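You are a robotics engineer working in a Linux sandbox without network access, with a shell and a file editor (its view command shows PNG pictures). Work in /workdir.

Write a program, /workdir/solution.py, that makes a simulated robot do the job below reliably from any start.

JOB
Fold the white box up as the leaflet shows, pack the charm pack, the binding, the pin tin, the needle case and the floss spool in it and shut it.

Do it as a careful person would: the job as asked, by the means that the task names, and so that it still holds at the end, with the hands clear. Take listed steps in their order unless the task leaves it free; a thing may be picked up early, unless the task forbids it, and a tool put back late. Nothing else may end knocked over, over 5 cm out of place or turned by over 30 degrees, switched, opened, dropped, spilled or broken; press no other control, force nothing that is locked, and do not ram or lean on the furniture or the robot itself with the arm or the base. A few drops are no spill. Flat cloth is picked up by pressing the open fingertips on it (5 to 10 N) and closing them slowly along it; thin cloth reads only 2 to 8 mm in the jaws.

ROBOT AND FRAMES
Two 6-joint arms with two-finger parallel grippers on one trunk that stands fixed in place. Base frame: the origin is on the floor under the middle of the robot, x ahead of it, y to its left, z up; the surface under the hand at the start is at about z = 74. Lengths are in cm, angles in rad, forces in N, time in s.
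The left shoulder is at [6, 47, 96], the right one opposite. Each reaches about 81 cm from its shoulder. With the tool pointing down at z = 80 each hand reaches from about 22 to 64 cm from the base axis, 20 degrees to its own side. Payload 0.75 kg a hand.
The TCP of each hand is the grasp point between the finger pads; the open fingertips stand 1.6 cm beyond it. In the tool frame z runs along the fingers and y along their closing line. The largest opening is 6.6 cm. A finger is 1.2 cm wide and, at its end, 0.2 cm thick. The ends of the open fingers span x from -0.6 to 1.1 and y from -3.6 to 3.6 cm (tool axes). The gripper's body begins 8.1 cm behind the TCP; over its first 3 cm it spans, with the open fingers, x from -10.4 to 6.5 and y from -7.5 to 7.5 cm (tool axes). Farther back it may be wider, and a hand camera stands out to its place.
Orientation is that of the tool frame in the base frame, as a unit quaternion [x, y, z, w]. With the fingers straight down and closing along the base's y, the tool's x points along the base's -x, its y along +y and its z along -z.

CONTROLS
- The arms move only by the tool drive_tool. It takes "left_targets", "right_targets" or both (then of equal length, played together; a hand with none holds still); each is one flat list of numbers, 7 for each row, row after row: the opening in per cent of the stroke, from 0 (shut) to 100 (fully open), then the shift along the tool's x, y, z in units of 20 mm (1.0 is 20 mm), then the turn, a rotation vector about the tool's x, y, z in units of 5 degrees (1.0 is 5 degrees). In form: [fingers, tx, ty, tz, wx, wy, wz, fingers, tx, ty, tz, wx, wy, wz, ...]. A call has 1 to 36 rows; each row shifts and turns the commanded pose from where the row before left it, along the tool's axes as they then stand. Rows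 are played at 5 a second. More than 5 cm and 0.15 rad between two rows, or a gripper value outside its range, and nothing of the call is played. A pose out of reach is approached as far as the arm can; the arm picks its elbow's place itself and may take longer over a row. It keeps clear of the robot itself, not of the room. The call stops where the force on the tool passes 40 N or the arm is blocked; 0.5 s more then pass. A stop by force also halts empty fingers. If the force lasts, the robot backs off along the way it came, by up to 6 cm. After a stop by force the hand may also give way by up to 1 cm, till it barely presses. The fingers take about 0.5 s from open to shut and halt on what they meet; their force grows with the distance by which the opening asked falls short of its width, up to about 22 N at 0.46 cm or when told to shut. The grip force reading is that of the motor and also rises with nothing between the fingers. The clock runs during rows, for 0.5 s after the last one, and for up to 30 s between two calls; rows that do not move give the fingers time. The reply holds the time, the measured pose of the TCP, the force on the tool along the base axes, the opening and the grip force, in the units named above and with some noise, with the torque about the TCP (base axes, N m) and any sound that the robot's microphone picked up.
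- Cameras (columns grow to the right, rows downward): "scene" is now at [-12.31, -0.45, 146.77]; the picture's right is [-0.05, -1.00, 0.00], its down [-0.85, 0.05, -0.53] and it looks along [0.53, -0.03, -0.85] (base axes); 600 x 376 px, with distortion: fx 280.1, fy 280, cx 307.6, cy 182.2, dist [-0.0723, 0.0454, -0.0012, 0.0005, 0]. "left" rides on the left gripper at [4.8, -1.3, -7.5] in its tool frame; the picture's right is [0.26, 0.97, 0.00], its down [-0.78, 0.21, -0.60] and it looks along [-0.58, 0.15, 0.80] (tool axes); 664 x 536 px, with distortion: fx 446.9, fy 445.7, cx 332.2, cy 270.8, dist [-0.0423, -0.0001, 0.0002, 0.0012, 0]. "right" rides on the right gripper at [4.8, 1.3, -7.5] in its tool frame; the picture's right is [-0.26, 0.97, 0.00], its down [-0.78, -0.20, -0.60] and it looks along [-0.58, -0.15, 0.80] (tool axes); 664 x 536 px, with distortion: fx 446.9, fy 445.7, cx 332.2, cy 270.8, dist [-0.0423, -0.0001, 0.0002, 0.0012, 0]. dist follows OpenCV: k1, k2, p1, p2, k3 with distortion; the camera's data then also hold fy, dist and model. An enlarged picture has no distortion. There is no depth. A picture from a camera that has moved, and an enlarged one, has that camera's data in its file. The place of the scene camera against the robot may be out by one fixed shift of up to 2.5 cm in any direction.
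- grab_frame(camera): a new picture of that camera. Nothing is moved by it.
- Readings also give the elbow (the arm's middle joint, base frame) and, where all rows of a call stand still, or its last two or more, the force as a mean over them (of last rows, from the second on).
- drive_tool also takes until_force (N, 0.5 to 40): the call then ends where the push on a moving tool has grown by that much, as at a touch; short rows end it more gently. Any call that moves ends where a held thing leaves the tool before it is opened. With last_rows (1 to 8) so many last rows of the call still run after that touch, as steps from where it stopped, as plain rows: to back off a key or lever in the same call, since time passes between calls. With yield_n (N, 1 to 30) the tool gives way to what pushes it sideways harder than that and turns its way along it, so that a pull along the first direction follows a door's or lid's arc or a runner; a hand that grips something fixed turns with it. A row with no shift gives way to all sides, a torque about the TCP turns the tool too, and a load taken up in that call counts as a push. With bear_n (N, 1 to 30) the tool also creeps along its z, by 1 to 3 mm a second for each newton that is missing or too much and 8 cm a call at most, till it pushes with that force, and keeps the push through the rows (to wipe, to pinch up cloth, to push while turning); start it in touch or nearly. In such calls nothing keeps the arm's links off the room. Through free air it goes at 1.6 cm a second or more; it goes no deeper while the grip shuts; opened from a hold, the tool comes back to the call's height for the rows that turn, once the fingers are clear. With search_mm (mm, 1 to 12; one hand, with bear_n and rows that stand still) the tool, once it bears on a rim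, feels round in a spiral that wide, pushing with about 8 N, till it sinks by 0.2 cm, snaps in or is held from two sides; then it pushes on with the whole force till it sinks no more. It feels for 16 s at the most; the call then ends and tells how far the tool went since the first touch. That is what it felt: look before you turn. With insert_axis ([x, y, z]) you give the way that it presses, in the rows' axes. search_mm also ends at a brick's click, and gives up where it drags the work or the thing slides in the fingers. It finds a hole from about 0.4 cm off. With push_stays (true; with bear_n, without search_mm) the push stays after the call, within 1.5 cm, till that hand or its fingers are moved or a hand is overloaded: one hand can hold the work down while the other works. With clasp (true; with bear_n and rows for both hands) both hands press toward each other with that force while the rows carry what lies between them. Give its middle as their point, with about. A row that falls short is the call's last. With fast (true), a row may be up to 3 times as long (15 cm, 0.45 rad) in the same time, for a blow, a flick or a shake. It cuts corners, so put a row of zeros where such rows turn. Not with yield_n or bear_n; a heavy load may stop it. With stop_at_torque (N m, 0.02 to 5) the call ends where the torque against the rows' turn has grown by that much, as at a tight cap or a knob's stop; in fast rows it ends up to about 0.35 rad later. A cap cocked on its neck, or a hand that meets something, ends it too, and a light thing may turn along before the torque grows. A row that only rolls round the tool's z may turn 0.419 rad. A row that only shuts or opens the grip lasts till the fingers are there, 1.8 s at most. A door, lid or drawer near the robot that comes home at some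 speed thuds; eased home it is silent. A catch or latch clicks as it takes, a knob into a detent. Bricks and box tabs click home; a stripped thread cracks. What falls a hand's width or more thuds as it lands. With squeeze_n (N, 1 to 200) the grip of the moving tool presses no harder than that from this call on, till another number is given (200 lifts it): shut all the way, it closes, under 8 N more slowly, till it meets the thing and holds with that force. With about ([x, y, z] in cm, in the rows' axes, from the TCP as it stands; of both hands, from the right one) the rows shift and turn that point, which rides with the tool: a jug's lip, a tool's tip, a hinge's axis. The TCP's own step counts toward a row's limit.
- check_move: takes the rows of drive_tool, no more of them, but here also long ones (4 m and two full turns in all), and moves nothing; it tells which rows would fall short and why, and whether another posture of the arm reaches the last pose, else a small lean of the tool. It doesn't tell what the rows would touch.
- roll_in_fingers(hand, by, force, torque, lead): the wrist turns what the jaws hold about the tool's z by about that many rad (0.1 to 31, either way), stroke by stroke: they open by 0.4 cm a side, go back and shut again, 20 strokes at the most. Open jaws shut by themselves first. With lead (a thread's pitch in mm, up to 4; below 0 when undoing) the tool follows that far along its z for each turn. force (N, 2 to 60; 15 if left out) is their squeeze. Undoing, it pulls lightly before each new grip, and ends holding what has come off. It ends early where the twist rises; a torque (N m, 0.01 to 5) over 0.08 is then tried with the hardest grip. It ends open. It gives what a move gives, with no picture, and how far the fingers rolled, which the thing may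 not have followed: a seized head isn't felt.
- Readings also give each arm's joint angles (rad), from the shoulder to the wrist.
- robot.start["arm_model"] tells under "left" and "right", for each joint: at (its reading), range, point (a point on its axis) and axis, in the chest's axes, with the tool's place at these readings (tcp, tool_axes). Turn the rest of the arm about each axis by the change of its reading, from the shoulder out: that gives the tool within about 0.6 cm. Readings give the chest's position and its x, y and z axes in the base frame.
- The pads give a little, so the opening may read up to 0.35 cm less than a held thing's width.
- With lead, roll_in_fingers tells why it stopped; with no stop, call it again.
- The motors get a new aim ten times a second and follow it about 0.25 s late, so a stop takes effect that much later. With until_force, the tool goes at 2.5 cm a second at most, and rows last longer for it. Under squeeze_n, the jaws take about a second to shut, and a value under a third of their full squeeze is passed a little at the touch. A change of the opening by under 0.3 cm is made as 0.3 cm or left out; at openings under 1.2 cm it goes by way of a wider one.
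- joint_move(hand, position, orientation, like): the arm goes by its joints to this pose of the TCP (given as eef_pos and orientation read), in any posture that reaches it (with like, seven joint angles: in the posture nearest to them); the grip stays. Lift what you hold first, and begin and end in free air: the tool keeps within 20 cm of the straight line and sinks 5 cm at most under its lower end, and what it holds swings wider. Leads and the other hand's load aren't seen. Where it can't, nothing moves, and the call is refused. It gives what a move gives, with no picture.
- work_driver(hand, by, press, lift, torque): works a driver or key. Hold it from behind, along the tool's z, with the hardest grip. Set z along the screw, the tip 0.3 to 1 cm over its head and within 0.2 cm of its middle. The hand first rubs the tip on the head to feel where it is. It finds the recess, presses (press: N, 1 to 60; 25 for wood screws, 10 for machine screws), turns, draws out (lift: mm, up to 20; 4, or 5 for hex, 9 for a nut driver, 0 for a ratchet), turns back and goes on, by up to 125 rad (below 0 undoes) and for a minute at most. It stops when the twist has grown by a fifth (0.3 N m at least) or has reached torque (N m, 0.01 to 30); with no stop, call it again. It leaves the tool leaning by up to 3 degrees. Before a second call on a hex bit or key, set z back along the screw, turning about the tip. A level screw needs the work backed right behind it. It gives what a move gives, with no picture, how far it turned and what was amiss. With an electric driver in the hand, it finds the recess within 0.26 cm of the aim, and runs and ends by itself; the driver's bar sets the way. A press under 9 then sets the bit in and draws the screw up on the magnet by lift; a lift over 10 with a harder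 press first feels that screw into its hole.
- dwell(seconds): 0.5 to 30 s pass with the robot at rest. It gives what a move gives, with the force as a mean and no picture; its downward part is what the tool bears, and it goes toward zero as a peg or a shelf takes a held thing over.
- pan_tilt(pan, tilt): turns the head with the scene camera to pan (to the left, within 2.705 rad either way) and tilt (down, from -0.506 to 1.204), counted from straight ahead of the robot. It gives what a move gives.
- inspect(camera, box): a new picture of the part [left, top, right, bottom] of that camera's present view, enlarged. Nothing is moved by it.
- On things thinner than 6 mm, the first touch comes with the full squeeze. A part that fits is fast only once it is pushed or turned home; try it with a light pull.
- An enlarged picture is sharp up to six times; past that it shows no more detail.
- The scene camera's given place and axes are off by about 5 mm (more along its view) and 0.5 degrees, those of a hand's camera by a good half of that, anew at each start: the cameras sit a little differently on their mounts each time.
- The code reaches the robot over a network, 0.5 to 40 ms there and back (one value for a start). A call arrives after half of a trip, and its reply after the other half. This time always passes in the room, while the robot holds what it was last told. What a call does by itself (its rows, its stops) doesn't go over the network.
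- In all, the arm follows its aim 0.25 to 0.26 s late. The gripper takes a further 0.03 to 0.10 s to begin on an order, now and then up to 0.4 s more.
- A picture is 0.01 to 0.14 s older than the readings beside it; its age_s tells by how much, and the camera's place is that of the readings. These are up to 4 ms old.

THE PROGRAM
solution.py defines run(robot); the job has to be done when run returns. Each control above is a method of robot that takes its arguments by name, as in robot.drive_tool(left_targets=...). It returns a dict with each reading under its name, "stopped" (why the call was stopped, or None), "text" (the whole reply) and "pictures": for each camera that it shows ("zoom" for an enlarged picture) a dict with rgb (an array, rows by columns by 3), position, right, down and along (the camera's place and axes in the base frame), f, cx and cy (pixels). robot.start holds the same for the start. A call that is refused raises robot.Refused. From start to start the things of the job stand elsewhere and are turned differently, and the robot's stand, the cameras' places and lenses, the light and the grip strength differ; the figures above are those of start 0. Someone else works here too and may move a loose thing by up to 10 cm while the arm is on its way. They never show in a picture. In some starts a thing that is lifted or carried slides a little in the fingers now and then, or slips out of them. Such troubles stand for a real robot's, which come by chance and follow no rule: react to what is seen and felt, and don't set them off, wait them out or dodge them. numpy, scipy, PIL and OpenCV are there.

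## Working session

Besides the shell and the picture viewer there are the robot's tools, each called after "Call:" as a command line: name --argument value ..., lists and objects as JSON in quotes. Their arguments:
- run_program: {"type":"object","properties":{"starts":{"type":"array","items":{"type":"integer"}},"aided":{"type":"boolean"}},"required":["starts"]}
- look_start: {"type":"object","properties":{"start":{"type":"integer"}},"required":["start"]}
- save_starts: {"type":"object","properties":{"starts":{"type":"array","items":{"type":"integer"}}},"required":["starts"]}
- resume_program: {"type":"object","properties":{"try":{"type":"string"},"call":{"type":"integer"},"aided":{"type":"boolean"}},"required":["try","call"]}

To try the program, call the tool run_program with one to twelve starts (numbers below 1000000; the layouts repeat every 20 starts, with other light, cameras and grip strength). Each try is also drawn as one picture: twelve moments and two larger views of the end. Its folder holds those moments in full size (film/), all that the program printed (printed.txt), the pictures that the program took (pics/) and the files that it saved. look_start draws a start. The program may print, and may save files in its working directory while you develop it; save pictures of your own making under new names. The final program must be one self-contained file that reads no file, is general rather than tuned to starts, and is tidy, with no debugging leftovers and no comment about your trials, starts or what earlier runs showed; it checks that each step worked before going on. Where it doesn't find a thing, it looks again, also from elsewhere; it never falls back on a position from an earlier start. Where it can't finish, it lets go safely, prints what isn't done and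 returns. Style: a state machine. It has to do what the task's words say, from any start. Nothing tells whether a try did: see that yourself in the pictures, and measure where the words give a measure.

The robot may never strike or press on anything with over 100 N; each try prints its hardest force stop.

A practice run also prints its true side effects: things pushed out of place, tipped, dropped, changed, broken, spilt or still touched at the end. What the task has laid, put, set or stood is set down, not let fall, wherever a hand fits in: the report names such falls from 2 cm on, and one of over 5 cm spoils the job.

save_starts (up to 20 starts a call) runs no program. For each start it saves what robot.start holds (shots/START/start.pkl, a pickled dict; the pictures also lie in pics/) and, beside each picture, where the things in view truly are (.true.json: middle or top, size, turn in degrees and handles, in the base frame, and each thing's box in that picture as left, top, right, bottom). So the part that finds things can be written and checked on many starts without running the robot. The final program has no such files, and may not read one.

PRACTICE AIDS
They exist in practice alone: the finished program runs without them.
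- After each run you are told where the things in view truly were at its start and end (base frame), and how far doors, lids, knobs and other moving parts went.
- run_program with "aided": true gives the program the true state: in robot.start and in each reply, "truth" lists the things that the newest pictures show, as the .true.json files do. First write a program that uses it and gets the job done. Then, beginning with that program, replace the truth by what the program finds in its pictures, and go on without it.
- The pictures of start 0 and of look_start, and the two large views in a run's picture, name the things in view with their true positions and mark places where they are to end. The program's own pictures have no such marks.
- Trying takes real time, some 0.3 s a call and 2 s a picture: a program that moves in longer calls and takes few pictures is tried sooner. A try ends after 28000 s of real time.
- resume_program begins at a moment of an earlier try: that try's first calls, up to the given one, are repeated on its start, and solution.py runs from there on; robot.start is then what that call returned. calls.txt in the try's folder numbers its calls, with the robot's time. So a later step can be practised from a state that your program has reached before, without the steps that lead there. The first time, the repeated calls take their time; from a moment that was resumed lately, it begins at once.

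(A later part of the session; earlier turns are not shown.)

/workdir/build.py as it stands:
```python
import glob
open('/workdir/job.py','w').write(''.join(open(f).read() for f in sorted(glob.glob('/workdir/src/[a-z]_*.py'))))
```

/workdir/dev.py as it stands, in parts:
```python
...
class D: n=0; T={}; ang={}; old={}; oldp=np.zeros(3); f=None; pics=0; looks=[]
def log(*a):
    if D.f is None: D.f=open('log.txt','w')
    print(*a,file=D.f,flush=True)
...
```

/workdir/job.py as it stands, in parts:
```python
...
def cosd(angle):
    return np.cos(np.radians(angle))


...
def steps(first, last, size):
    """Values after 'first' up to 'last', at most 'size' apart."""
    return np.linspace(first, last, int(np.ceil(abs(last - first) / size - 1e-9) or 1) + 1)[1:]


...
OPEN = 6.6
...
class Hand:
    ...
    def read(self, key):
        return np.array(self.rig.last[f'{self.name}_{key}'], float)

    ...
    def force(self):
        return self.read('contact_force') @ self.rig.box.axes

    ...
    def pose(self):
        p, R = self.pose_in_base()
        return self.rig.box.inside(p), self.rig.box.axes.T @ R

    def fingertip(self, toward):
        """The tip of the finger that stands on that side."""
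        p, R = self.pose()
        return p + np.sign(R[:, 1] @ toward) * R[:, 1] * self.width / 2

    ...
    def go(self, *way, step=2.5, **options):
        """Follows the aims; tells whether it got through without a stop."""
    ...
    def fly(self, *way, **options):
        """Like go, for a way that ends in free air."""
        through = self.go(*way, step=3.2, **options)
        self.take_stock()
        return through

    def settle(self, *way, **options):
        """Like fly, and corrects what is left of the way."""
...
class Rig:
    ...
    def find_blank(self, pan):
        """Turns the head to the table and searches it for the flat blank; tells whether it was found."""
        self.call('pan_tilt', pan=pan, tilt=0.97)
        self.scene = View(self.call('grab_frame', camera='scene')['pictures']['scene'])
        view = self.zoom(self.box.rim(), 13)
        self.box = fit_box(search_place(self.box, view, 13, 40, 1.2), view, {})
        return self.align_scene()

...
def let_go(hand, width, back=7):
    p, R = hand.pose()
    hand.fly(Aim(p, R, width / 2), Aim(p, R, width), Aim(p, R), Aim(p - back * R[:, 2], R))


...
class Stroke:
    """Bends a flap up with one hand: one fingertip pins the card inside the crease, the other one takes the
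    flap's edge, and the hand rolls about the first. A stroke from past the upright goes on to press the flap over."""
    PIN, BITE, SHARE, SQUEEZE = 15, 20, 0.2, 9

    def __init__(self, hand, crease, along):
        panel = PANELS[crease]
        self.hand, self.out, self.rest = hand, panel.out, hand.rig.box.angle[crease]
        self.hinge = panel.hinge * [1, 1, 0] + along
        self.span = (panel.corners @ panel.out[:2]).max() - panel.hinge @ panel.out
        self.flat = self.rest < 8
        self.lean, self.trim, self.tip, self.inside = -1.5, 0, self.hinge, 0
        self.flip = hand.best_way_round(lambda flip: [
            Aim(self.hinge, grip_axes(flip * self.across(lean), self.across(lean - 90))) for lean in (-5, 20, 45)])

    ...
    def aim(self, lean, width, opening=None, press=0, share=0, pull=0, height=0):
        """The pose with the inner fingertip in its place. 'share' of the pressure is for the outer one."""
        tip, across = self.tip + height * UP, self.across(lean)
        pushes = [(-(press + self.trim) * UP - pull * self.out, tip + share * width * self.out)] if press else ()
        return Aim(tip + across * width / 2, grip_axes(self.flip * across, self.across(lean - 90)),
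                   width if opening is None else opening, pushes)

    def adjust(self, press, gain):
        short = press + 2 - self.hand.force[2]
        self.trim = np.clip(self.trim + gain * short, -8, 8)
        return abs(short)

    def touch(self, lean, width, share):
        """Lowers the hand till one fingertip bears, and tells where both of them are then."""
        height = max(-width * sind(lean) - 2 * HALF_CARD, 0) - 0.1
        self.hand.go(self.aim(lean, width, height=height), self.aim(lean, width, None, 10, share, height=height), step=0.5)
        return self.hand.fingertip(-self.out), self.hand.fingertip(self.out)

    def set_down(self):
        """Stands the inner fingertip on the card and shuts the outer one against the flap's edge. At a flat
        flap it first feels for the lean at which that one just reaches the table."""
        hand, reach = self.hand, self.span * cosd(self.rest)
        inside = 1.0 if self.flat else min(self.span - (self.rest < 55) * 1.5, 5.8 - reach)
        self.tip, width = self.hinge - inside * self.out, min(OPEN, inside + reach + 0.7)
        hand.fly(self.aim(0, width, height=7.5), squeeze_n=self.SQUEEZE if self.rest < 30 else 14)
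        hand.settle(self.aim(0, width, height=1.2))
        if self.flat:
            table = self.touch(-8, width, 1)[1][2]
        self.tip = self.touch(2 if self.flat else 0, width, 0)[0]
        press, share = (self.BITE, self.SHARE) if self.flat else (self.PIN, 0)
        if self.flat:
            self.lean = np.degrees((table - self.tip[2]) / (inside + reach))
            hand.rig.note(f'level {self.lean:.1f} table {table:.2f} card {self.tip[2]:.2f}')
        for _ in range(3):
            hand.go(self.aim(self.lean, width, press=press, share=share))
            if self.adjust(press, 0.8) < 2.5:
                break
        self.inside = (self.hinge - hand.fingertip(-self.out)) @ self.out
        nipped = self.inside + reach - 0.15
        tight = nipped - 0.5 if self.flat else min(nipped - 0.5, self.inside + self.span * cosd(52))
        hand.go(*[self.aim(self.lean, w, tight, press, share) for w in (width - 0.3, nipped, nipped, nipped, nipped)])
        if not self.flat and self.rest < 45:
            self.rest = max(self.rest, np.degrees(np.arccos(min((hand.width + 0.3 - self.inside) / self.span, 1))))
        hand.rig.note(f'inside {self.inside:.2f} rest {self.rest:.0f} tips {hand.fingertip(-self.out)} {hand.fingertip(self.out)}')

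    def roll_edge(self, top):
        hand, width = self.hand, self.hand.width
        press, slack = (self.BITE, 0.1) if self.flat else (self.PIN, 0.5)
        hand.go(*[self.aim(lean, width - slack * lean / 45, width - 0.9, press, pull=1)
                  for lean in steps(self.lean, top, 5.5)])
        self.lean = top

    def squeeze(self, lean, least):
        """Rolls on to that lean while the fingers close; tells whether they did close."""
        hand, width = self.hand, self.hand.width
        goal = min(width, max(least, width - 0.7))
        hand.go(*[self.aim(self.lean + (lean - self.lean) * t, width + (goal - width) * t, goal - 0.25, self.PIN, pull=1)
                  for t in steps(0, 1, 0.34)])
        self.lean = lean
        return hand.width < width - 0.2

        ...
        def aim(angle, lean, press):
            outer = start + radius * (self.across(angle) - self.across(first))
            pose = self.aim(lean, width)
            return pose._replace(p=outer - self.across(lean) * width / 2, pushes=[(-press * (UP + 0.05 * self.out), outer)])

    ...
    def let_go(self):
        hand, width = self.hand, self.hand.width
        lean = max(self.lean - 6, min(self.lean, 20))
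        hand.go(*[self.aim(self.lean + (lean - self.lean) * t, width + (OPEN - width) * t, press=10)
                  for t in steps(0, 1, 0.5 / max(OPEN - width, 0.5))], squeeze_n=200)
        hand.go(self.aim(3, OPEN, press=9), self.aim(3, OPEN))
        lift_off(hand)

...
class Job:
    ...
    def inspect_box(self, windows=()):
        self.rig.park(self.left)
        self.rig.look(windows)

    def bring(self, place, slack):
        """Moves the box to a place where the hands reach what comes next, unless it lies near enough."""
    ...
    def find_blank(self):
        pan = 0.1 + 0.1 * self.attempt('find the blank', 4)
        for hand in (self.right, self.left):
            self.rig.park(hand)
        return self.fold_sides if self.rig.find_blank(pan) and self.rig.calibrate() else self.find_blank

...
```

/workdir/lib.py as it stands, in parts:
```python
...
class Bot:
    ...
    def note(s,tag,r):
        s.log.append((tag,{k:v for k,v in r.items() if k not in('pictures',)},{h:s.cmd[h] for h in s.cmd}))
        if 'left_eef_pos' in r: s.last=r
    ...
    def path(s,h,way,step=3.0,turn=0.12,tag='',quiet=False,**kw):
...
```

```bash
cd /workdir; python3 show.py 063 82 90; python3 show.py 063 138 146; python3 show.py 061_start1 72 78;  python3 show.py 061_start3 40 45
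```

```text
##### 063_start8
 LOOK 0.2s place=[40. 21.9 -13.7] err=[-0.6 0.08 0.82] 
[83] set_down l p=[11.2 0.4 7.3] e=[-0.2 0.4 -0.2] F=[-12 5 0] w=6.58 g=0 | 
[84] set_down l p=[11.5 0. 1.3] e=[0.1 0. 0.1] F=[1 1 2] w=6.58 g=0 | 
[85] touch l p=[11.6 -0.2 0.4] e=[0.2 -0.2 0.3] F=[-8 3 15] w=6.5 g=0 | 
[86] touch l p=[11.5 -0.2 0.3] e=[0.1 -0.2 0.3] F=[6 -2 12] w=6.61 g=0 | 
 # level -2.6 table -0.06 card 0.20
[87] set_down l p=[11.5 -0.2 0.] e=[0. -0. -0.] F=[-12 4 25] w=6.61 g=0 | 
[88] set_down l p=[11.5 -0.2 0.] e=[0.1 -0. -0.] F=[-13 3 21] w=6.58 g=0 | 
[89] set_down l p=[11.2 -0.2 0.1] e=[0.3 -0. -0.] F=[8 -3 16] w=5.71 g=6 | box[40.7 21.7 -14.3] 
 # inside 0.91 rest 0 tips [8.39 -0.18 0.17] [14.09 -0.24 -0.02]
[90] roll_edge l p=[10. -0.2 2.] e=[-0.3 -0. -0.1] F=[7 -1 11] w=4.87 g=0 | box[40.6 21.7 -13.7] 
 # RESULT right side share 0.2 sq 9 top 42: lean0 42 w 5.71 g 6.5 -> w 4.87 angle 0.0
##### 063_start8
[138] touch l p=[-11.2 -0. 0.3] e=[0.2 -0. 0.3] F=[-5 3 18] w=6.53 g=0 | 
 # level -2.6 table -0.03 card 0.23
[139] set_down l p=[-11.3 -0.1 0.1] e=[-0.1 -0. 0.] F=[8 -5 8] w=6.61 g=2 | 
[140] set_down l p=[-11.4 -0. 0.1] e=[-0.1 -0. 0.] F=[9 -5 15] w=6.61 g=2 | 
[141] set_down l p=[-11.4 -0. 0.1] e=[-0.1 -0. 0.] F=[8 -4 16] w=6.61 g=2 | 
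[142] set_down l p=[-11.2 0. 0.1] e=[-0.3 0.1 -0.] F=[-4 1 28] w=5.92 g=9 | box[40. 21.7 -13.8] 
 # inside 1.10 rest 0 tips [-8.22 0.04 0.19] [-14.14 0.01 -0.]
[143] roll_edge l p=[-10.6 0.1 1.5] e=[-0.4 0.2 -0.6] F=[4 -2 4] w=5.39 g=0 STOP in row 8 (left hand): the force on the tool passed its limit at 40 N (the readings | Ls=5
 # RESULT left side share 0.2 sq 9 top 42: lean0 42 w 5.92 g 8.9 -> w 5.39 angle 4.9
[144] let_go l p=[-10.7 0.1 2.] e=[-0. 0.1 -0.1] F=[0 -3 23] w=6.29 g=0 | 
[145] let_go l p=[-11.2 0. 0.4] e=[0. 0. -0.] F=[3 -2 -1] w=6.55 g=0 | box[40.2 21.7 -13.7] 
[146] lift_off l p=[-11.4 0.2 7.3] e=[-0.2 0.2 -0.2] F=[0 2 -5] w=6.55 g=0 | 

##### 061_start1
[72] set_down l p=[-11.6 0.1 0.1] e=[-0.1 0. 0.] F=[7 -5 6] w=6.53 g=0 | 
[73] set_down l p=[-11.6 0.1 0.1] e=[-0.1 0. 0.] F=[6 -1 8] w=6.51 g=0 | 
[74] set_down l p=[-11.6 0.1 0.1] e=[-0.1 0. 0.] F=[6 -2 7] w=6.51 g=0 | 
[75] set_down l p=[-11.3 0.2 0.1] e=[-0.3 0. 0.] F=[-7 4 22] w=5.54 g=7 | box[44.2 22. -7.6] 
[76] roll_edge l p=[-11.4 0.1 0.2] e=[-0.4 0. 0.2] F=[2 -1 21] w=5.29 g=1 | 
[77] roll_edge l p=[-10.1 0. 1.7] e=[0.1 -0.1 -0.3] F=[-19 3 29] w=4.53 g=6 | box[45.2 21.4 -9.8] Ls=42 
[78] let_go l p=[-10.6 -0. 2.1] e=[0.3 -0.1 -0.1] F=[3 -3 13] w=6.37 g=0 | box[45.5 21.4 -9.5] Ls=16 
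##### 061_start3
[40] set_down l p=[-11.4 -0.2 0.2] e=[-0.1 -0.1 0.] F=[2 4 12] w=6.6 g=0 | 
[41] set_down l p=[-11.1 -0.2 0.3] e=[-0.1 -0.1 0.1] F=[1 3 15] w=5.75 g=6 | 
[42] roll_edge l p=[-11.2 -0.3 0.2] e=[-0.3 -0.1 0.2] F=[1 -4 26] w=5.43 g=0 | 
[43] roll_edge l p=[-10.8 -0.1 1.6] e=[-0.8 0.1 -0.5] F=[-17 3 32] w=3.98 g=0 | 
[44] let_go l p=[-11.1 0. 2.2] e=[-0.4 0.1 -0.1] F=[-2 -6 16] w=6.28 g=0 | box[42.4 23.3 24.6] 
[45] let_go l p=[-11.7 -0.2 0.6] e=[-0.3 -0.1 0.] F=[3 -6 -1] w=6.58 g=0 | 
```

```bash
cd /workdir; python3 - <<'EOF'
s=open('src/e_fold.py').read()
s=s.replace("PIN, BITE, SHARE, SQUEEZE = 15, 20, 0.2, 9","PIN, BITE, SHARE, SQUEEZE = 15, 12, 0.25, 16")
s=s.replace("inside = 1.0 if self.flat else","inside = 0.7 if self.flat else")
s=s.replace("squeeze_n=self.SQUEEZE if self.rest < 30 else 14)","squeeze_n=self.SQUEEZE if self.flat else 8 if self.rest < 30 else 14)")
s=s.replace('''        nipped = self.inside + reach - 0.15
        tight = nipped - 0.5 if self.flat else min(nipped - 0.5, self.inside + self.span * cosd(52))
        hand.go(*[self.aim(self.lean, w, tight, press, share) for w in (width - 0.3, nipped, nipped, nipped, nipped)])
''','''        nipped = self.inside + reach - 0.15
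        tight = self.span - 0.9 if self.flat else min(nipped - 0.5, self.inside + self.span * cosd(52))
        hand.go(*[self.aim(self.lean, w, tight, press, share) for w in (width - 0.3, nipped, nipped, nipped, nipped)])
        if self.flat:
            self.tip = np.r_[hand.fingertip(-self.out)[:2], self.tip[2]]
''')
s=s.replace('''        press, slack = (self.BITE, 0.1) if self.flat else (self.PIN, 0.5)
        hand.go(*[self.aim(lean, width - slack * lean / 45, width - 0.9, press, pull=1)''','''        slack, tight = (0.1, self.span - 0.9) if self.flat else (0.5, width - 0.9)
        hand.go(*[self.aim(lean, width - slack * lean / 45, tight, self.PIN, pull=1)''')
open('src/e_fold.py','w').write(s)
EOF
python3 build.py
cat > solution.py <<'EOF'
import sys; sys.path.insert(0,'/workdir')
import dev, job as J, numpy as np
from job import *
def script(job):
    if job.rig.scene is None: job.find_blank()
    job.bring((39.5,18,-3),1.5)
    for name,along in (('right side',0*V),('left side',0*V),('inner',0*U),('tuck',0*U),('left wing',23.5*V),('right wing',23.5*V)):
        s=Stroke(job.left,name,along); s.set_down(); w0=job.left.width; g0=float(job.left.read('finger_force')); s.roll_edge(42)
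        dev.log(f'   # RESULT {name}: w {w0} g {g0} -> w {job.left.width} angle {dev.D.ang[name]:.1f}')
        s.let_go()
        job.inspect_box({name:(0,30)})
def run(robot): dev.run(robot,script=script)
EOF
cat > last.sh <<'EOF'
#!/bin/bash
ls -d /workdir/runs/* | tail -1 | sed 's/.*runs.\([0-9]*\)_.*/\1/'
EOF
chmod +x last.sh
```

```text
(no output)
```

Call:
run_program --starts '[3,8]' --aided true

```text
start 3: the program ran to its end; ended at 185 s after 134 calls; force stops 2, the hardest at 57 N; side effects: none; picture: runs/064_start3/film.png
truly, at the start (base frame, cm): white box middle [41.9, 22.9, 74.1], turned 24.0 degrees; charm pack middle [52.8, -8.3, 75.7], turned -83.0 degrees; white box inside top [41.8, 23.0, 74.3], turned 24.0 degrees; binding middle [48.2, -16.0, 75.9], turned -87.0 degrees; pin tin middle [42.8, -8.3, 75.7], turned -87.0 degrees; needle case middle [33.9, -10.2, 75.6], turned -93.0 degrees; floss spool middle [38.7, -17.0, 76.0], turned -87.0 degrees; white box left side middle [31.3, 18.3, 74.1], turned to 0.0 degrees (shut 90.0, open 0.0); kit box parts board middle [44.0, -12.2, 74.4], turned -87.0 degrees; white box front wall middle [46.7, 11.8, 74.1], turned to -0.0 degrees (shut 90.0, open 0.0); white box left front ear middle [36.2, 7.1, 74.1], turned to -0.0 degrees (shut 90.0, open 0.0); white box left back ear middle [26.5, 29.3, 74.1], turned to 0.0 degrees (shut 90.0, open 0.0); white box back wall middle [37.1, 34.0, 74.1], turned to -0.0 degrees (shut 90.0, open 0.0); white box wall top middle [47.8, 9.3, 74.1], turned to -0.0 degrees (shut 90.0, open 0.0); white box right side middle [52.5, 27.5, 74.1], turned to 0.0 degrees (shut 90.0, open 0.0); white box inner wall middle [48.9, 6.8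, 74.1], turned to 0.0 degrees (shut 90.0, open 0.0)
truly, at the end (base frame, cm): white box middle [38.6, 18.4, 74.2], turned 22.0 degrees; charm pack middle [52.8, -8.3, 75.7], turned -83.0 degrees; white box inside top [38.6, 18.6, 74.3], turned 22.0 degrees; binding middle [48.2, -16.0, 75.9], turned -87.0 degrees; pin tin middle [42.8, -8.3, 75.7], turned -87.0 degrees; needle case middle [33.9, -10.2, 75.6], turned -93.0 degrees; floss spool middle [38.7, -17.0, 76.0], turned -87.0 degrees; white box back wall middle [34.2, 29.6, 74.2], turned to -0.0 degrees (shut 90.0, open 0.0); white box right back ear middle [45.0, 33.8, 74.2], turned to 0.3 degrees (shut 90.0, open 0.0); white box lid middle [30.0, 40.4, 74.1], turned to 0.0 degrees (shut 90.0, open 0.0); white box left back ear middle [23.5, 25.3, 74.2], turned to 0.3 degrees (shut 90.0, open 0.0); white box right lid wing middle [39.7, 44.6, 74.2], turned to 0.1 degrees (shut 90.0, open 0.0); kit box parts board middle [44.0, -12.2, 74.4], turned -87.0 degrees; white box left lid wing middle [20.0, 36.8, 74.1], turned to 0.0 degrees (shut 90.0, open 0.0); white box right side middle [49.4, 22.7, 74.2], turned to 0.1 degrees (shut 90.0, open 0.0); white box left side middle [27.9, 14.2, 74.2], turned to 1.3 degrees (shut 90.0, open 0.0)
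truly, parts that move: white box left side turns from 90 (shut) to 0 (open) degrees: 0 at the start, 0 to 1.4 on the way, 1.3 at the end; white box front wall turns from 90 (shut) to 0 (open) degrees: -0 at the start, -0.1 to 0.5 on the way, -0.1 at the end; white box left front ear turns from 90 (shut) to 0 (open) degrees: -0 at the start, -0 to -0 on the way, -0 at the end; white box left back ear turns from 90 (shut) to 0 (open) degrees: 0 at the start, 0 to 0.3 on the way, 0.3 at the end; white box back wall turns from 90 (shut) to 0 (open) degrees: -0 at the start, -0.1 to 0.2 on the way, -0 at the end; white box wall top turns from 90 (shut) to 0 (open) degrees: -0 at the start, -0.2 to -0 on the way, -0.1 at the end; white box right side turns from 90 (shut) to 0 (open) degrees: 0 at the start, 0 to 1.7 on the way, 0.1 at the end; white box inner wall turns from 90 (shut) to 0 (open) degrees: 0 at the start, 0 to 0.3 on the way, 0.3 at the end

start 8: the program ran to its end; ended at 181 s after 122 calls; force stops 2, the hardest at 44 N; side effects: none; picture: runs/064_start8/film.png
truly, at the start (base frame, cm): white box middle [45.5, 19.2, 74.1], turned -12.0 degrees; charm pack middle [51.7, -8.6, 75.7], turned -84.0 degrees; white box inside top [45.5, 19.4, 74.3], turned -12.0 degrees; binding middle [46.9, -16.3, 75.9], turned -88.0 degrees; pin tin middle [41.6, -8.5, 75.7], turned -88.0 degrees; needle case middle [32.7, -10.3, 75.6], turned -94.0 degrees; floss spool middle [37.4, -17.1, 76.0], turned -88.0 degrees; white box left front ear middle [31.6, 9.7, 74.1], turned to -0.0 degrees (shut 90.0, open 0.0); white box left side middle [34.2, 21.7, 74.1], turned to 0.0 degrees (shut 90.0, open 0.0); white box front wall middle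 [42.9, 7.4, 74.1], turned to -0.0 degrees (shut 90.0, open 0.0); white box wall top middle [42.3, 4.8, 74.1], turned to -0.0 degrees (shut 90.0, open 0.0); kit box parts board middle [42.8, -12.4, 74.4], turned -88.0 degrees; white box inner wall middle [41.8, 2.1, 74.1], turned to 0.0 degrees (shut 90.0, open 0.0); white box left back ear middle [36.8, 33.4, 74.1], turned to 0.0 degrees (shut 90.0, open 0.0); white box back wall middle [48.1, 31.0, 74.1], turned to -0.0 degrees (shut 90.0, open 0.0); white box right front ear middle [54.2, 4.8, 74.1], turned to -0.0 degrees (shut 90.0, open 0.0)
truly, at the end (base frame, cm): white box middle [38.5, 17.7, 74.2], turned -14.0 degrees; charm pack middle [51.7, -8.6, 75.7], turned -84.0 degrees; white box inside top [38.5, 17.9, 74.3], turned -14.0 degrees; binding middle [46.9, -16.3, 75.9], turned -88.0 degrees; pin tin middle [41.6, -8.5, 75.7], turned -88.0 degrees; needle case middle [32.7, -10.3, 75.6], turned -94.0 degrees; floss spool middle [37.4, -17.1, 76.0], turned -88.0 degrees; white box left back ear middle [30.2, 32.2, 74.3], turned to 0.2 degrees (shut 90.0, open 0.0); white box back wall middle [41.4, 29.4, 74.2], turned to -0.0 degrees (shut 90.0, open 0.0); white box left lid wing middle [34.1, 43.5, 74.7], turned to 16.4 degrees (shut 90.0, open 0.0); white box lid middle [44.2, 40.6, 74.1], turned to 0.0 degrees (shut 90.0, open 0.0); kit box parts board middle [42.8, -12.4, 74.4], turned -88.0 degrees; white box left side middle [27.3, 20.5, 74.3], turned to 3.5 degrees (shut 90.0, open 0.0); white box right back ear middle [52.6, 26.5, 74.2], turned to 0.3 degrees (shut 90.0, open 0.0); white box right lid wing middle [54.6, 38.3, 74.2], turned to 0.1 degrees (shut 90.0, open 0.0); white box right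 side middle [49.7, 14.9, 74.2], turned to 0.1 degrees (shut 90.0, open 0.0)
truly, parts that move: white box left front ear turns from 90 (shut) to 0 (open) degrees: -0 at the start, -0 to 0.3 on the way, 0.2 at the end; white box left side turns from 90 (shut) to 0 (open) degrees: 0 at the start, 0 to 3.5 on the way, 3.5 at the end; white box front wall turns from 90 (shut) to 0 (open) degrees: -0 at the start, -0.3 to 0.5 on the way, -0 at the end; white box wall top turns from 90 (shut) to 0 (open) degrees: -0 at the start, -0.3 to 0.5 on the way, -0.2 at the end; white box inner wall turns from 90 (shut) to 0 (open) degrees: 0 at the start, 0 to 2.1 on the way, 0.3 at the end; white box left back ear turns from 90 (shut) to 0 (open) degrees: 0 at the start, 0 to 0.2 on the way, 0.2 at the end; white box back wall turns from 90 (shut) to 0 (open) degrees: -0 at the start, -0.2 to 0.2 on the way, -0 at the end; white box right front ear turns from 90 (shut) to 0 (open) degrees: -0 at the start, -0 to 0.4 on the way, 0.4 at the end
```

```bash
cd /workdir; grep -h "#\|STOP\|Error" runs/$(./last.sh)*/log.txt | sed 's/  */ /g' | cut -c1-150
```

```text
 # level -2.8 table 0.05 card 0.31
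 # inside 0.56 rest 0 tips [ 9.58 -0.18 0.31] [13.76 -0.21 0.18]
 # RESULT right side: w 4.19 g 6.6 -> w 3.59 angle 0.0
 # level -2.9 table 0.00 card 0.28
 # inside 0.85 rest 0 tips [-8.88 -0.07 0.28] [-13.92 -0.19 0.1 ]
 # RESULT left side: w 5.04 g 12.4 -> w 3.43 angle 1.1
 # level -5.4 table 0.73 card 1.21
 # inside -0.14 rest 0 tips [ -1.11 -15.42 0.28] [ -1.15 -19.17 0.45]
 # RESULT inner: w 3.75 g 0.2 -> w 3.68 angle 0.3
[93] touch:799 l p=[ 0. 34.6 0.4] e=[0. 0. 0.4] F=[-1 0 6] w=5.22 g=0 STOP in row 4 (left hand): the force on the tool passed its limit at 57 N (the r
[94] touch:799 l p=[ 0.2 34.6 0.4] e=[0.2 0. 0.4] F=[-2 0 6] w=5.24 g=0 STOP in row 3 (left hand): the force on the tool passed its limit at 54 N (the
 # level -3.5 table 0.04 card 0.33
 # inside 0.60 rest 0 tips [ 0.32 32.28 0.3 ] [ 0.24 36.81 0.02]
 # RESULT tuck: w 4.53 g 13.0 -> w 3.66 angle 46.0
 # level 8.3 table 8.09 card 7.39
 # inside 2.99 rest 0 tips [-7.94 23.12 14.89] [-10.95 22.88 15.8 ]
 # RESULT left wing: w 3.15 g 0.0 -> w 3.15 angle 0.0
 # level -3.4 table 0.05 card 0.33
 # inside 0.60 rest 0 tips [ 8.76 23.14 0.34] [12.23 23.15 0.19]
 # RESULT right wing: w 3.47 g 6.4 -> w 2.88 angle 0.1
 # level -3.1 table -0.06 card 0.24
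 # inside 0.50 rest 0 tips [9.26 0.16 0.26] [13.35 0.15 0.07]
 # RESULT right side: w 4.09 g 3.8 -> w 3.83 angle 0.0
 # level -2.8 table 0.01 card 0.27
 # inside 0.83 rest 0 tips [-8.7 -0.22 0.25] [-14.09 -0.31 0.03]
 # RESULT left side: w 5.39 g 15.6 -> w 3.74 angle 3.3
 # level -2.6 table 0.06 card 0.29
 # inside 0.76 rest 0 tips [ 0.23 -15.12 0.32] [ 0.24 -19.27 0.21]
 # RESULT inner: w 4.15 g 7.7 -> w 3.42 angle 0.4
 # level -3.3 table -0.10 card 0.17
 # inside 0.84 rest 0 tips [ 0.14 32.82 0.21] [ 0.17 36.07 0.06]
 # RESULT tuck: w 3.25 g 7.8 -> w 2.75 angle 0.1
 # level -2.9 table -0.09 card 0.15
 # inside 0.73 rest 0 tips [-8.33 23.49 0.13] [-12.94 23.49 -0.01]
[105] roll_edge:834 l p=[-10.3 23.5 1.6] e=[-0.3 -0. -0. ] F=[2 0 9] w=5.22 g=0 STOP in row 9 (left hand): the force on the tool passed its limit at 4
 # RESULT left wing: w 4.61 g 14.1 -> w 5.22 angle 16.4
[106] let_go:893 l p=[-10.7 23.5 2.3] e=[ 0.3 -0. 0.2] F=[-8 -1 2] w=6.12 g=0 STOP in row 4 (left hand): the force on the tool passed its limit at 44 
 # level -3.4 table -0.09 card 0.19
 # inside 0.63 rest 0 tips [ 8.64 23.74 0.21] [12.09 23.74 0.05]
 # RESULT right wing: w 3.45 g 10.3 -> w 2.99 angle 0.1
```

```bash
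cd /workdir; cat > solution.py <<'EOF'
import sys; sys.path.insert(0,'/workdir')
import dev, job as J, numpy as np
from job import *
def script(job):
    job.bring((40.5,21.5,-3),1.5); hand=job.left
    for name,along,d,N,S in (('right side',0*V,1.2,22,10),('left side',0*V,1.2,22,10),('right wing',23.5*V,1.9,22,10),('left wing',23.5*V,1.9,22,13)):
        s=Stroke(hand,name,along); s.tip=s.hinge-d*s.out; w=6.6
        hand.fly(s.aim(0,w,height=7.5),squeeze_n=S); hand.settle(s.aim(0,w,height=1.2))
        s.tip=s.touch(0,w,0)[0]
        for _ in range(3):
            hand.go(s.aim(-2.8,w,press=N,share=0.15))
            if s.adjust(N,0.8)<2.5: break
        nip=(s.hinge-s.tip)@s.out+s.span-0.15
        hand.go(*[s.aim(-2.8,x,s.span-1,N,0.15) for x in (w-0.3,nip,nip,nip,nip)])
        for lean in [-2.8]+list(range(1,44,5)):
            if lean>0: hand.go(s.aim(lean,hand.width,s.span-1,N))
            p,R=hand.pose(); a=hand.fingertip(-s.out); b=hand.fingertip(s.out)
            dev.log(f'   # {name} lean {lean} got {np.degrees(np.arcsin((b-a)[2]/hand.width)):.1f} th {dev.D.ang[name]:.1f} w {hand.width} g {hand.read("finger_force")} in {(s.hinge-a)@s.out:.2f} z {a[2]:.2f} Fout {hand.force@s.out:.0f} Fz {hand.force[2]:.0f}')
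            if lean>8 and dev.D.ang[name]<lean/2: break
        s.lean=lean; s.let_go()
        job.inspect_box({name:(0,30)})
def run(robot): dev.run(robot,script=script)
EOF
```

```text
(no output)
```

Call:
resume_program --try "061_start8" --call 34 --aided true

```text
start 8: the program ran to its end; ended at 136 s after 67 calls; force stops 2, the hardest at 40 N; side effects: none; picture: runs/065_start8/film.png
truly, at the start (base frame, cm): white box middle [45.5, 19.2, 74.1], turned -12.0 degrees; charm pack middle [51.7, -8.6, 75.7], turned -84.0 degrees; white box inside top [45.5, 19.4, 74.3], turned -12.0 degrees; binding middle [46.9, -16.3, 75.9], turned -88.0 degrees; pin tin middle [41.6, -8.5, 75.7], turned -88.0 degrees; needle case middle [32.7, -10.3, 75.6], turned -94.0 degrees; floss spool middle [37.4, -17.1, 76.0], turned -88.0 degrees; white box left front ear middle [31.6, 9.7, 74.1], turned to -0.0 degrees (shut 90.0, open 0.0); white box left side middle [34.2, 21.7, 74.1], turned to 0.0 degrees (shut 90.0, open 0.0); white box front wall middle [42.9, 7.4, 74.1], turned to -0.0 degrees (shut 90.0, open 0.0); white box wall top middle [42.3, 4.8, 74.1], turned to -0.0 degrees (shut 90.0, open 0.0); kit box parts board middle [42.8, -12.4, 74.4], turned -88.0 degrees; white box inner wall middle [41.8, 2.1, 74.1], turned to 0.0 degrees (shut 90.0, open 0.0); white box left back ear middle [36.8, 33.4, 74.1], turned to 0.0 degrees (shut 90.0, open 0.0); white box back wall middle [48.1, 31.0, 74.1], turned to -0.0 degrees (shut 90.0, open 0.0); white box right front ear middle [54.2, 4.8, 74.1], turned to -0.0 degrees (shut 90.0, open 0.0)
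truly, at the end (base frame, cm): white box middle [41.4, 21.2, 74.2], turned -14.0 degrees; charm pack middle [51.7, -8.6, 75.7], turned -84.0 degrees; white box inside top [41.4, 21.4, 74.3], turned -14.0 degrees; binding middle [46.9, -16.3, 75.9], turned -88.0 degrees; pin tin middle [41.6, -8.5, 75.7], turned -88.0 degrees; needle case middle [32.7, -10.3, 75.6], turned -94.0 degrees; floss spool middle [37.4, -17.1, 76.0], turned -88.0 degrees; white box left back ear middle [33.1, 35.7, 74.2], turned to 0.4 degrees (shut 90.0, open 0.0); white box back wall middle [44.3, 33.0, 74.2], turned to -0.1 degrees (shut 90.0, open 0.0); white box left side middle [30.2, 24.0, 74.2], turned to 0.3 degrees (shut 90.0, open 0.0); kit box parts board middle [42.8, -12.4, 74.4], turned -88.0 degrees; white box left lid wing middle [36.9, 47.0, 74.4], turned to 6.2 degrees (shut 90.0, open 0.0); white box lid middle [47.0, 44.2, 74.1], turned to 0.1 degrees (shut 90.0, open 0.0); white box right back ear middle [55.5, 30.1, 74.2], turned to 0.0 degrees (shut 90.0, open 0.0); white box right side middle [52.6, 18.5, 74.2], turned to 0.2 degrees (shut 90.0, open 0.0); white box left front ear middle [27.2, 12.1, 74.2], turned to 0.0 degrees (shut 90.0, open 0.0)
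truly, parts that move: white box left front ear turns from 90 (shut) to 0 (open) degrees: -0 at the start, -0 to -0 on the way, 0 at the end; white box left side turns from 90 (shut) to 0 (open) degrees: 0 at the start, 0 to 10.7 on the way, 0.3 at the end; white box front wall turns from 90 (shut) to 0 (open) degrees: -0 at the start, -0 to 0.1 on the way, 0 at the end; white box wall top turns from 90 (shut) to 0 (open) degrees: -0 at the start, -0 to -0 on the way, -0 at the end; white box inner wall turns from 90 (shut) to 0 (open) degrees: 0 at the start, 0 to 0 on the way, -0 at the end; white box left back ear turns from 90 (shut) to 0 (open) degrees: 0 at the start, 0 to 0.4 on the way, 0.4 at the end; white box back wall turns from 90 (shut) to 0 (open) degrees: -0 at the start, -0.2 to 0.1 on the way, -0.1 at the end; white box right front ear turns from 90 (shut) to 0 (open) degrees: -0 at the start, -0 to 0.1 on the way, 0.1 at the end
resumed (np.float64(0.006000000000000005), -61, '061_start8', 34)
```

```bash
cd /workdir; grep -h "#\|STOP\|Error" runs/$(./last.sh)*/log.txt | sed 's/  */ /g' | cut -c1-150
```

```text
 # right side lean -2.8 got -1.9 th 0.8 w 5.89 g 9.4 in 0.85 z 0.17 Fout 10 Fz 16
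 # right side lean 1 got 1.6 th 5.2 w 5.86 g 9.0 in 0.82 z 0.20 Fout 10 Fz 14
 # right side lean 6 got 6.2 th 10.9 w 5.83 g 7.3 in 0.88 z 0.20 Fout 14 Fz 12
 # right side lean 11 got 9.5 th 0.1 w 3.92 g 0.7 in 1.06 z 0.21 Fout 1 Fz 18
 # left side lean -2.8 got -1.8 th 0.5 w 5.97 g 8.9 in 1.09 z 0.20 Fout 6 Fz 32
 # left side lean 1 got 1.7 th 5.0 w 5.97 g 9.3 in 1.10 z 0.20 Fout 5 Fz 29
 # left side lean 6 got 6.3 th 10.7 w 5.92 g 7.5 in 1.10 z 0.20 Fout 6 Fz 29
 # left side lean 11 got 10.3 th 0.1 w 4.29 g 1.0 in 0.92 z 0.21 Fout -0 Fz 23
[66] let_go:893 l p=[-10.9 -0.1 0.8] e=[0.3 0.1 0. ] F=[-3 1 6] w=5.63 g=0 STOP in row 3 (left hand): the force on the tool passed its limit at 40 N (
 # right wing lean -2.8 got -2.0 th 0.8 w 5.86 g 9.7 in 1.46 z 0.15 Fout 8 Fz 14
 # right wing lean 1 got 1.8 th 6.5 w 5.86 g 8.7 in 1.47 z 0.18 Fout 11 Fz 13
 # right wing lean 6 got 6.8 th 13.8 w 5.8 g 9.3 in 1.51 z 0.17 Fout 13 Fz 11
 # right wing lean 11 got 10.1 th 0.1 w 3.86 g 0.1 in 1.50 z 0.18 Fout 1 Fz 15
 # left wing lean -2.8 got -1.9 th 1.2 w 5.92 g 11.4 in 1.59 z 0.10 Fout 8 Fz 34
 # left wing lean 1 got 1.9 th 6.9 w 5.92 g 10.8 in 1.59 z 0.11 Fout 8 Fz 32
 # left wing lean 6 got 6.7 th 14.1 w 5.86 g 12.5 in 1.59 z 0.12 Fout 10 Fz 31
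 # left wing lean 11 got 11.2 th 20.9 w 5.8 g 10.8 in 1.61 z 0.10 Fout 13 Fz 37
[96] script:16 l p=[-9.7 23.6 0.9] e=[-0.3 -0.1 0. ] F=[ 2 -1 3] w=6.06 g=0 STOP in row 1 (left hand): the force on the tool passed its limit at 40 N 
 # left wing lean 16 got 13.1 th 6.2 w 6.06 g 0.0 in 1.80 z 0.25 Fout -2 Fz 3
```

```bash
cd /workdir; python3 - <<'EOF'
s=open('src/e_fold.py').read()
a=s.index("    def adjust(self, press, gain):"); b=s.index("    def squeeze(self, lean, least):")
new='''    def adjust(self, press, gain):
        short = press + 2 - self.hand.force[2]
        self.trim = np.clip(self.trim + gain * short, -6, 4)
        return abs(short)

    def set_down(self):
        """Stands the inner fingertip on the card and shuts the outer one against the flap's edge."""
        hand, reach = self.hand, self.span * cosd(self.rest)
        inside = 6 - reach if self.flat else min(self.span - (self.rest < 55) * 1.5, 5.8 - reach)
        self.tip, width = self.hinge - inside * self.out, min(OPEN, inside + reach + 0.7)
        press, share = (self.BITE, self.SHARE) if self.flat else (self.PIN, 0)
        hand.fly(self.aim(0, width, height=7.5), squeeze_n=self.SQUEEZE if self.flat else 8 if self.rest < 30 else 14)
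        hand.settle(self.aim(0, width, height=1.2))
        hand.go(self.aim(0, width, height=-0.1), self.aim(0, width, press=10, height=-0.1), step=0.5)
        self.tip = hand.fingertip(-self.out)
        self.inside = (self.hinge - self.tip) @ self.out
        nipped = self.inside + reach - 0.1
        tight = self.span - 0.9 if self.flat else min(nipped - 0.5, self.inside + self.span * cosd(52))
        hand.go(*[self.aim(self.lean, w, width, press, share) for w in (width, width)],
                *[self.aim(self.lean, w, tight, press, share) for w in (width - 0.3, nipped, nipped, nipped)])
        if not self.flat and self.rest < 45:
            self.rest = max(self.rest, np.degrees(np.arccos(min((hand.width + 0.2 - self.inside) / self.span, 1))))
        hand.rig.note(f'inside {self.inside:.2f} z {self.tip[2]:.2f} rest {self.rest:.0f} tips {hand.fingertip(-self.out)[2]:.2f} {hand.fingertip(self.out)[2]:.2f} F {hand.force.round()}')

    def roll_edge(self, top):
        hand, width = self.hand, self.hand.width
        press, tight = (self.BITE, self.span - 0.9) if self.flat else (self.PIN, width - 0.9)
        hand.go(*[self.aim(lean, width - 0.5 * lean / 45, tight, press + (12 - press) * lean / top, pull=1)
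                  for lean in steps(self.lean, top, 6.2)])
        self.lean = top

'''
s=s[:a]+new+s[b:]
s=s.replace("PIN, BITE, SHARE, SQUEEZE = 15, 12, 0.25, 16","PIN, BITE, SHARE, SQUEEZE = 15, 24, 0.15, 15")
s=s.replace("self.lean, self.trim, self.tip, self.inside = -1.5, 0, self.hinge, 0","self.lean, self.trim, self.tip, self.inside = -3 if self.flat else -1.5, 0, self.hinge, 0")
open('src/e_fold.py','w').write(s)
EOF
python3 build.py
cat > solution.py <<'EOF'
import sys; sys.path.insert(0,'/workdir')
import dev, job as J, numpy as np
from job import *
def script(job):
    if job.rig.scene is None: job.find_blank()
    job.bring((40.5,18,-3),1.5)
    for name,along in (('right side',0*V),('left side',0*V),('inner',0*U),('tuck',0*U),('left wing',23.5*V),('right wing',23.5*V)):
        s=Stroke(job.left,name,along); s.set_down(); w0=job.left.width; g0=float(job.left.read('finger_force')); s.roll_edge(42)
        dev.log(f'   # RESULT {name}: w {w0} g {g0} -> w {job.left.width} angle {dev.D.ang[name]:.1f}')
        s.let_go()
        job.inspect_box({name:(0,30)})
        dev.log(f'   # rest {dev.D.ang[name]:.1f}')
def run(robot): dev.run(robot,script=script)
EOF
```

```text
(no output)
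```

Call:
resume_program --try "061_start8" --call 34 --aided true

```text
start 8: the program ran to its end; ended at 171 s after 78 calls; force stops 0; side effects: none; picture: runs/066_start8/film.png
truly, at the start (base frame, cm): white box middle [45.5, 19.2, 74.1], turned -12.0 degrees; charm pack middle [51.7, -8.6, 75.7], turned -84.0 degrees; white box inside top [45.5, 19.4, 74.3], turned -12.0 degrees; binding middle [46.9, -16.3, 75.9], turned -88.0 degrees; pin tin middle [41.6, -8.5, 75.7], turned -88.0 degrees; needle case middle [32.7, -10.3, 75.6], turned -94.0 degrees; floss spool middle [37.4, -17.1, 76.0], turned -88.0 degrees; white box left front ear middle [31.6, 9.7, 74.1], turned to -0.0 degrees (shut 90.0, open 0.0); white box left side middle [34.2, 21.7, 74.1], turned to 0.0 degrees (shut 90.0, open 0.0); white box front wall middle [42.9, 7.4, 74.1], turned to -0.0 degrees (shut 90.0, open 0.0); white box wall top middle [42.3, 4.8, 74.1], turned to -0.0 degrees (shut 90.0, open 0.0); kit box parts board middle [42.8, -12.4, 74.4], turned -88.0 degrees; white box inner wall middle [41.8, 2.1, 74.1], turned to 0.0 degrees (shut 90.0, open 0.0); white box left back ear middle [36.8, 33.4, 74.1], turned to 0.0 degrees (shut 90.0, open 0.0); white box back wall middle [48.1, 31.0, 74.1], turned to -0.0 degrees (shut 90.0, open 0.0); white box right front ear middle [54.2, 4.8, 74.1], turned to -0.0 degrees (shut 90.0, open 0.0)
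truly, at the end (base frame, cm): white box middle [42.8, 17.4, 74.2], turned -19.0 degrees; charm pack middle [51.7, -8.6, 75.7], turned -84.0 degrees; white box inside top [42.9, 17.5, 74.3], turned -19.0 degrees; binding middle [46.9, -16.3, 75.9], turned -88.0 degrees; pin tin middle [41.6, -8.5, 75.7], turned -88.0 degrees; needle case middle [32.7, -10.3, 75.6], turned -94.0 degrees; floss spool middle [37.4, -17.1, 76.0], turned -88.0 degrees; white box left back ear middle [36.0, 32.4, 75.0], turned to 0.3 degrees (shut 90.0, open 0.0); white box left side middle [32.0, 21.1, 75.0], turned to 20.7 degrees (shut 90.0, open 0.0); white box left lid wing middle [40.8, 43.4, 75.0], turned to 27.9 degrees (shut 90.0, open 0.0); white box back wall middle [46.8, 28.8, 74.1], turned to -0.0 degrees (shut 90.0, open 0.0); kit box parts board middle [42.8, -12.4, 74.4], turned -88.0 degrees; white box lid middle [50.5, 39.7, 74.1], turned to 0.0 degrees (shut 90.0, open 0.0); white box right back ear middle [57.7, 25.0, 74.2], turned to 0.4 degrees (shut 90.0, open 0.0); white box left front ear middle [28.1, 9.5, 75.0], turned to 0.2 degrees (shut 90.0, open 0.0); white box right lid wing middle [60.6, 36.6, 74.2], turned to 2.9 degrees (shut 90.0, open 0.0)
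truly, parts that move: white box left front ear turns from 90 (shut) to 0 (open) degrees: -0 at the start, -0 to 0.2 on the way, 0.2 at the end; white box left side turns from 90 (shut) to 0 (open) degrees: 0 at the start, 0 to 47.7 on the way, 20.7 at the end; white box front wall turns from 90 (shut) to 0 (open) degrees: -0 at the start, -0.1 to 0.5 on the way, -0.1 at the end; white box wall top turns from 90 (shut) to 0 (open) degrees: -0 at the start, -0 to 1 on the way, 0.4 at the end; white box inner wall turns from 90 (shut) to 0 (open) degrees: 0 at the start, -0.2 to 0.2 on the way, -0.2 at the end; white box left back ear turns from 90 (shut) to 0 (open) degrees: 0 at the start, 0 to 0.3 on the way, 0.3 at the end; white box back wall turns from 90 (shut) to 0 (open) degrees: -0 at the start, -0.1 to 0.4 on the way, -0 at the end; white box right front ear turns from 90 (shut) to 0 (open) degrees: -0 at the start, -0 to 0.4 on the way, 0.4 at the end
resumed (np.float64(0.006000000000000005), -61, '061_start8', 34)
```

```bash
cd /workdir; grep -h "#\|STOP\|Error" runs/$(./last.sh)*/log.txt | sed 's/  */ /g' | cut -c1-150
```

```text
 # inside 1.01 z 0.19 rest 0 tips 0.17 -0.02 F [-0. -1. 20.]
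 # RESULT right side: w 5.74 g 12.8 -> w 3.94 angle 0.0
 # rest 0.1
 # inside 1.31 z 0.23 rest 0 tips 0.20 -0.05 F [-6. 4. 28.]
 # RESULT left side: w 6.06 g 12.8 -> w 5.05 angle 47.7
 # rest 20.8
 # inside 1.06 z 0.30 rest 0 tips 0.24 0.13 F [ 3. -3. 14.]
 # RESULT inner: w 5.68 g 12.9 -> w 3.45 angle -0.2
 # rest -0.2
 # inside 2.09 z 0.13 rest 0 tips 0.11 0.00 F [ 8. 3. 20.]
 # RESULT tuck: w 6.41 g 13.0 -> w 2.9 angle 1.1
 # rest 1.1
 # inside 1.89 z 0.16 rest 0 tips 0.09 -0.13 F [-7. -1. 28.]
 # RESULT left wing: w 5.83 g 13.1 -> w 4.15 angle 42.3
 # rest 28.0
 # inside 1.79 z 0.15 rest 0 tips 0.13 -0.09 F [10. 2. 16.]
 # RESULT right wing: w 5.83 g 13.2 -> w 3.13 angle 2.9
 # rest 2.9
```

```bash
cd /workdir; python3 - <<'EOF'
s=open('src/e_fold.py').read()
a=s.index("    def roll_edge(self, top):"); b=s.index("    def squeeze(self, lean, least):")
new='''    def roll_edge(self, top):
        hand, width = self.hand, self.hand.width
        if self.flat:
            hand.go(*[self.aim(lean, width - 0.5 * lean / 45, max(width - 0.5 - 0.31 * (i // 2), self.span - 0.9),
                               self.BITE + (12 - self.BITE) * lean / top, pull=self.PULL)
                      for i, lean in enumerate(steps(self.lean - 4, top, 4.2))], squeeze_n=200)
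        else:
            hand.go(*[self.aim(lean, width - 0.5 * lean / 45, width - 0.9, self.PIN, pull=1)
                      for lean in steps(self.lean, top, 6.2)])
        self.lean = top

'''
s=s[:a]+new+s[b:]
s=s.replace("PIN, BITE, SHARE, SQUEEZE = 15, 24, 0.15, 15","PIN, BITE, SHARE, SQUEEZE, PULL = 15, 24, 0.2, 11, 3")
open('src/e_fold.py','w').write(s)
EOF
python3 build.py
```

```text
(no output)
```

Call:
resume_program --try "061_start8" --call 34 --aided true

```text
start 8: the program ran to its end; ended at 175 s after 73 calls; force stops 1, the hardest at 40 N; side effects: none; picture: runs/067_start8/film.png
truly, at the start (base frame, cm): white box middle [45.5, 19.2, 74.1], turned -12.0 degrees; charm pack middle [51.7, -8.6, 75.7], turned -84.0 degrees; white box inside top [45.5, 19.4, 74.3], turned -12.0 degrees; binding middle [46.9, -16.3, 75.9], turned -88.0 degrees; pin tin middle [41.6, -8.5, 75.7], turned -88.0 degrees; needle case middle [32.7, -10.3, 75.6], turned -94.0 degrees; floss spool middle [37.4, -17.1, 76.0], turned -88.0 degrees; white box left front ear middle [31.6, 9.7, 74.1], turned to -0.0 degrees (shut 90.0, open 0.0); white box left side middle [34.2, 21.7, 74.1], turned to 0.0 degrees (shut 90.0, open 0.0); white box front wall middle [42.9, 7.4, 74.1], turned to -0.0 degrees (shut 90.0, open 0.0); white box wall top middle [42.3, 4.8, 74.1], turned to -0.0 degrees (shut 90.0, open 0.0); kit box parts board middle [42.8, -12.4, 74.4], turned -88.0 degrees; white box inner wall middle [41.8, 2.1, 74.1], turned to 0.0 degrees (shut 90.0, open 0.0); white box left back ear middle [36.8, 33.4, 74.1], turned to 0.0 degrees (shut 90.0, open 0.0); white box back wall middle [48.1, 31.0, 74.1], turned to -0.0 degrees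 (shut 90.0, open 0.0); white box right front ear middle [54.2, 4.8, 74.1], turned to -0.0 degrees (shut 90.0, open 0.0)
truly, at the end (base frame, cm): white box middle [43.9, 17.8, 74.2], turned -18.0 degrees; charm pack middle [51.7, -8.6, 75.7], turned -84.0 degrees; white box inside top [43.9, 18.0, 74.3], turned -18.0 degrees; binding middle [46.9, -16.3, 75.9], turned -88.0 degrees; pin tin middle [41.6, -8.5, 75.7], turned -88.0 degrees; needle case middle [32.7, -10.3, 75.6], turned -94.0 degrees; floss spool middle [37.4, -17.1, 76.0], turned -88.0 degrees; white box left back ear middle [36.5, 32.8, 74.2], turned to 0.2 degrees (shut 90.0, open 0.0); white box left side middle [32.8, 21.3, 74.2], turned to 0.2 degrees (shut 90.0, open 0.0); white box back wall middle [47.5, 29.3, 74.1], turned to 0.0 degrees (shut 90.0, open 0.0); kit box parts board middle [42.8, -12.4, 74.4], turned -88.0 degrees; white box left lid wing middle [41.0, 43.9, 74.2], turned to 0.4 degrees (shut 90.0, open 0.0); white box lid middle [51.0, 40.3, 74.1], turned to 0.0 degrees (shut 90.0, open 0.0); white box right back ear middle [58.5, 25.8, 74.2], turned to 0.2 degrees (shut 90.0, open 0.0); white box left front ear middle [29.1, 9.7, 74.2], turned to 0.6 degrees (shut 90.0, open 0.0); white box inner wall middle [38.6, 1.2, 74.6], turned to 11.1 degrees (shut 90.0, open 0.0)
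truly, parts that move: white box left front ear turns from 90 (shut) to 0 (open) degrees: -0 at the start, -0 to 1.1 on the way, 0.6 at the end; white box left side turns from 90 (shut) to 0 (open) degrees: 0 at the start, 0 to 0.3 on the way, 0.2 at the end; white box front wall turns from 90 (shut) to 0 (open) degrees: -0 at the start, -0.2 to 0.8 on the way, -0 at the end; white box wall top turns from 90 (shut) to 0 (open) degrees: -0 at the start, -0.5 to 8 on the way, -0.5 at the end; white box inner wall turns from 90 (shut) to 0 (open) degrees: 0 at the start, 0 to 34.3 on the way, 11.1 at the end; white box left back ear turns from 90 (shut) to 0 (open) degrees: 0 at the start, 0 to 0.3 on the way, 0.2 at the end; white box back wall turns from 90 (shut) to 0 (open) degrees: -0 at the start, -0.2 to 0.1 on the way, 0 at the end; white box right front ear turns from 90 (shut) to 0 (open) degrees: -0 at the start, -0 to 0.5 on the way, 0.4 at the end
resumed (np.float64(0.006000000000000005), -61, '061_start8', 34)
```

```bash
cd /workdir; grep -h "#\|STOP\|Error" runs/$(./last.sh)*/log.txt | sed 's/  */ /g' | cut -c1-150
```

```text
 # inside 1.18 z 0.19 rest 0 tips 0.18 -0.04 F [10. -5. 18.]
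 # RESULT right side: w 5.89 g 9.3 -> w 4.03 angle 0.4
 # rest 0.4
 # inside 1.19 z 0.21 rest 0 tips 0.23 -0.02 F [-2. 1. 25.]
[60] roll_edge:818 l p=[-10.9 0. 0.6] e=[-0.9 0.1 -1.5] F=[ 3 -2 1] w=4.87 g=0 STOP in row 6 (left hand): the force on the tool passed its limit at 40
 # RESULT left side: w 5.92 g 8.7 -> w 4.87 angle 0.1
 # rest 0.2
 # inside 1.63 z 0.26 rest 0 tips 0.23 0.06 F [ 8. -6. 22.]
 # RESULT inner: w 6.29 g 9.2 -> w 4.44 angle 34.3
 # rest 11.1
 # inside 2.04 z 0.13 rest 0 tips 0.11 -0.05 F [ 8. 3. 18.]
 # RESULT tuck: w 6.38 g 9.6 -> w 4.15 angle 0.6
 # rest 0.6
 # inside 2.19 z 0.17 rest 0 tips 0.13 -0.13 F [-3. -1. 19.]
 # RESULT left wing: w 6.18 g 9.1 -> w 4.26 angle 0.2
 # rest 0.3
 # inside 1.93 z 0.13 rest 0 tips 0.11 -0.12 F [ 8. 0. 18.]
 # RESULT right wing: w 6.0 g 8.9 -> w 3.8 angle 0.3
 # rest 0.3
```

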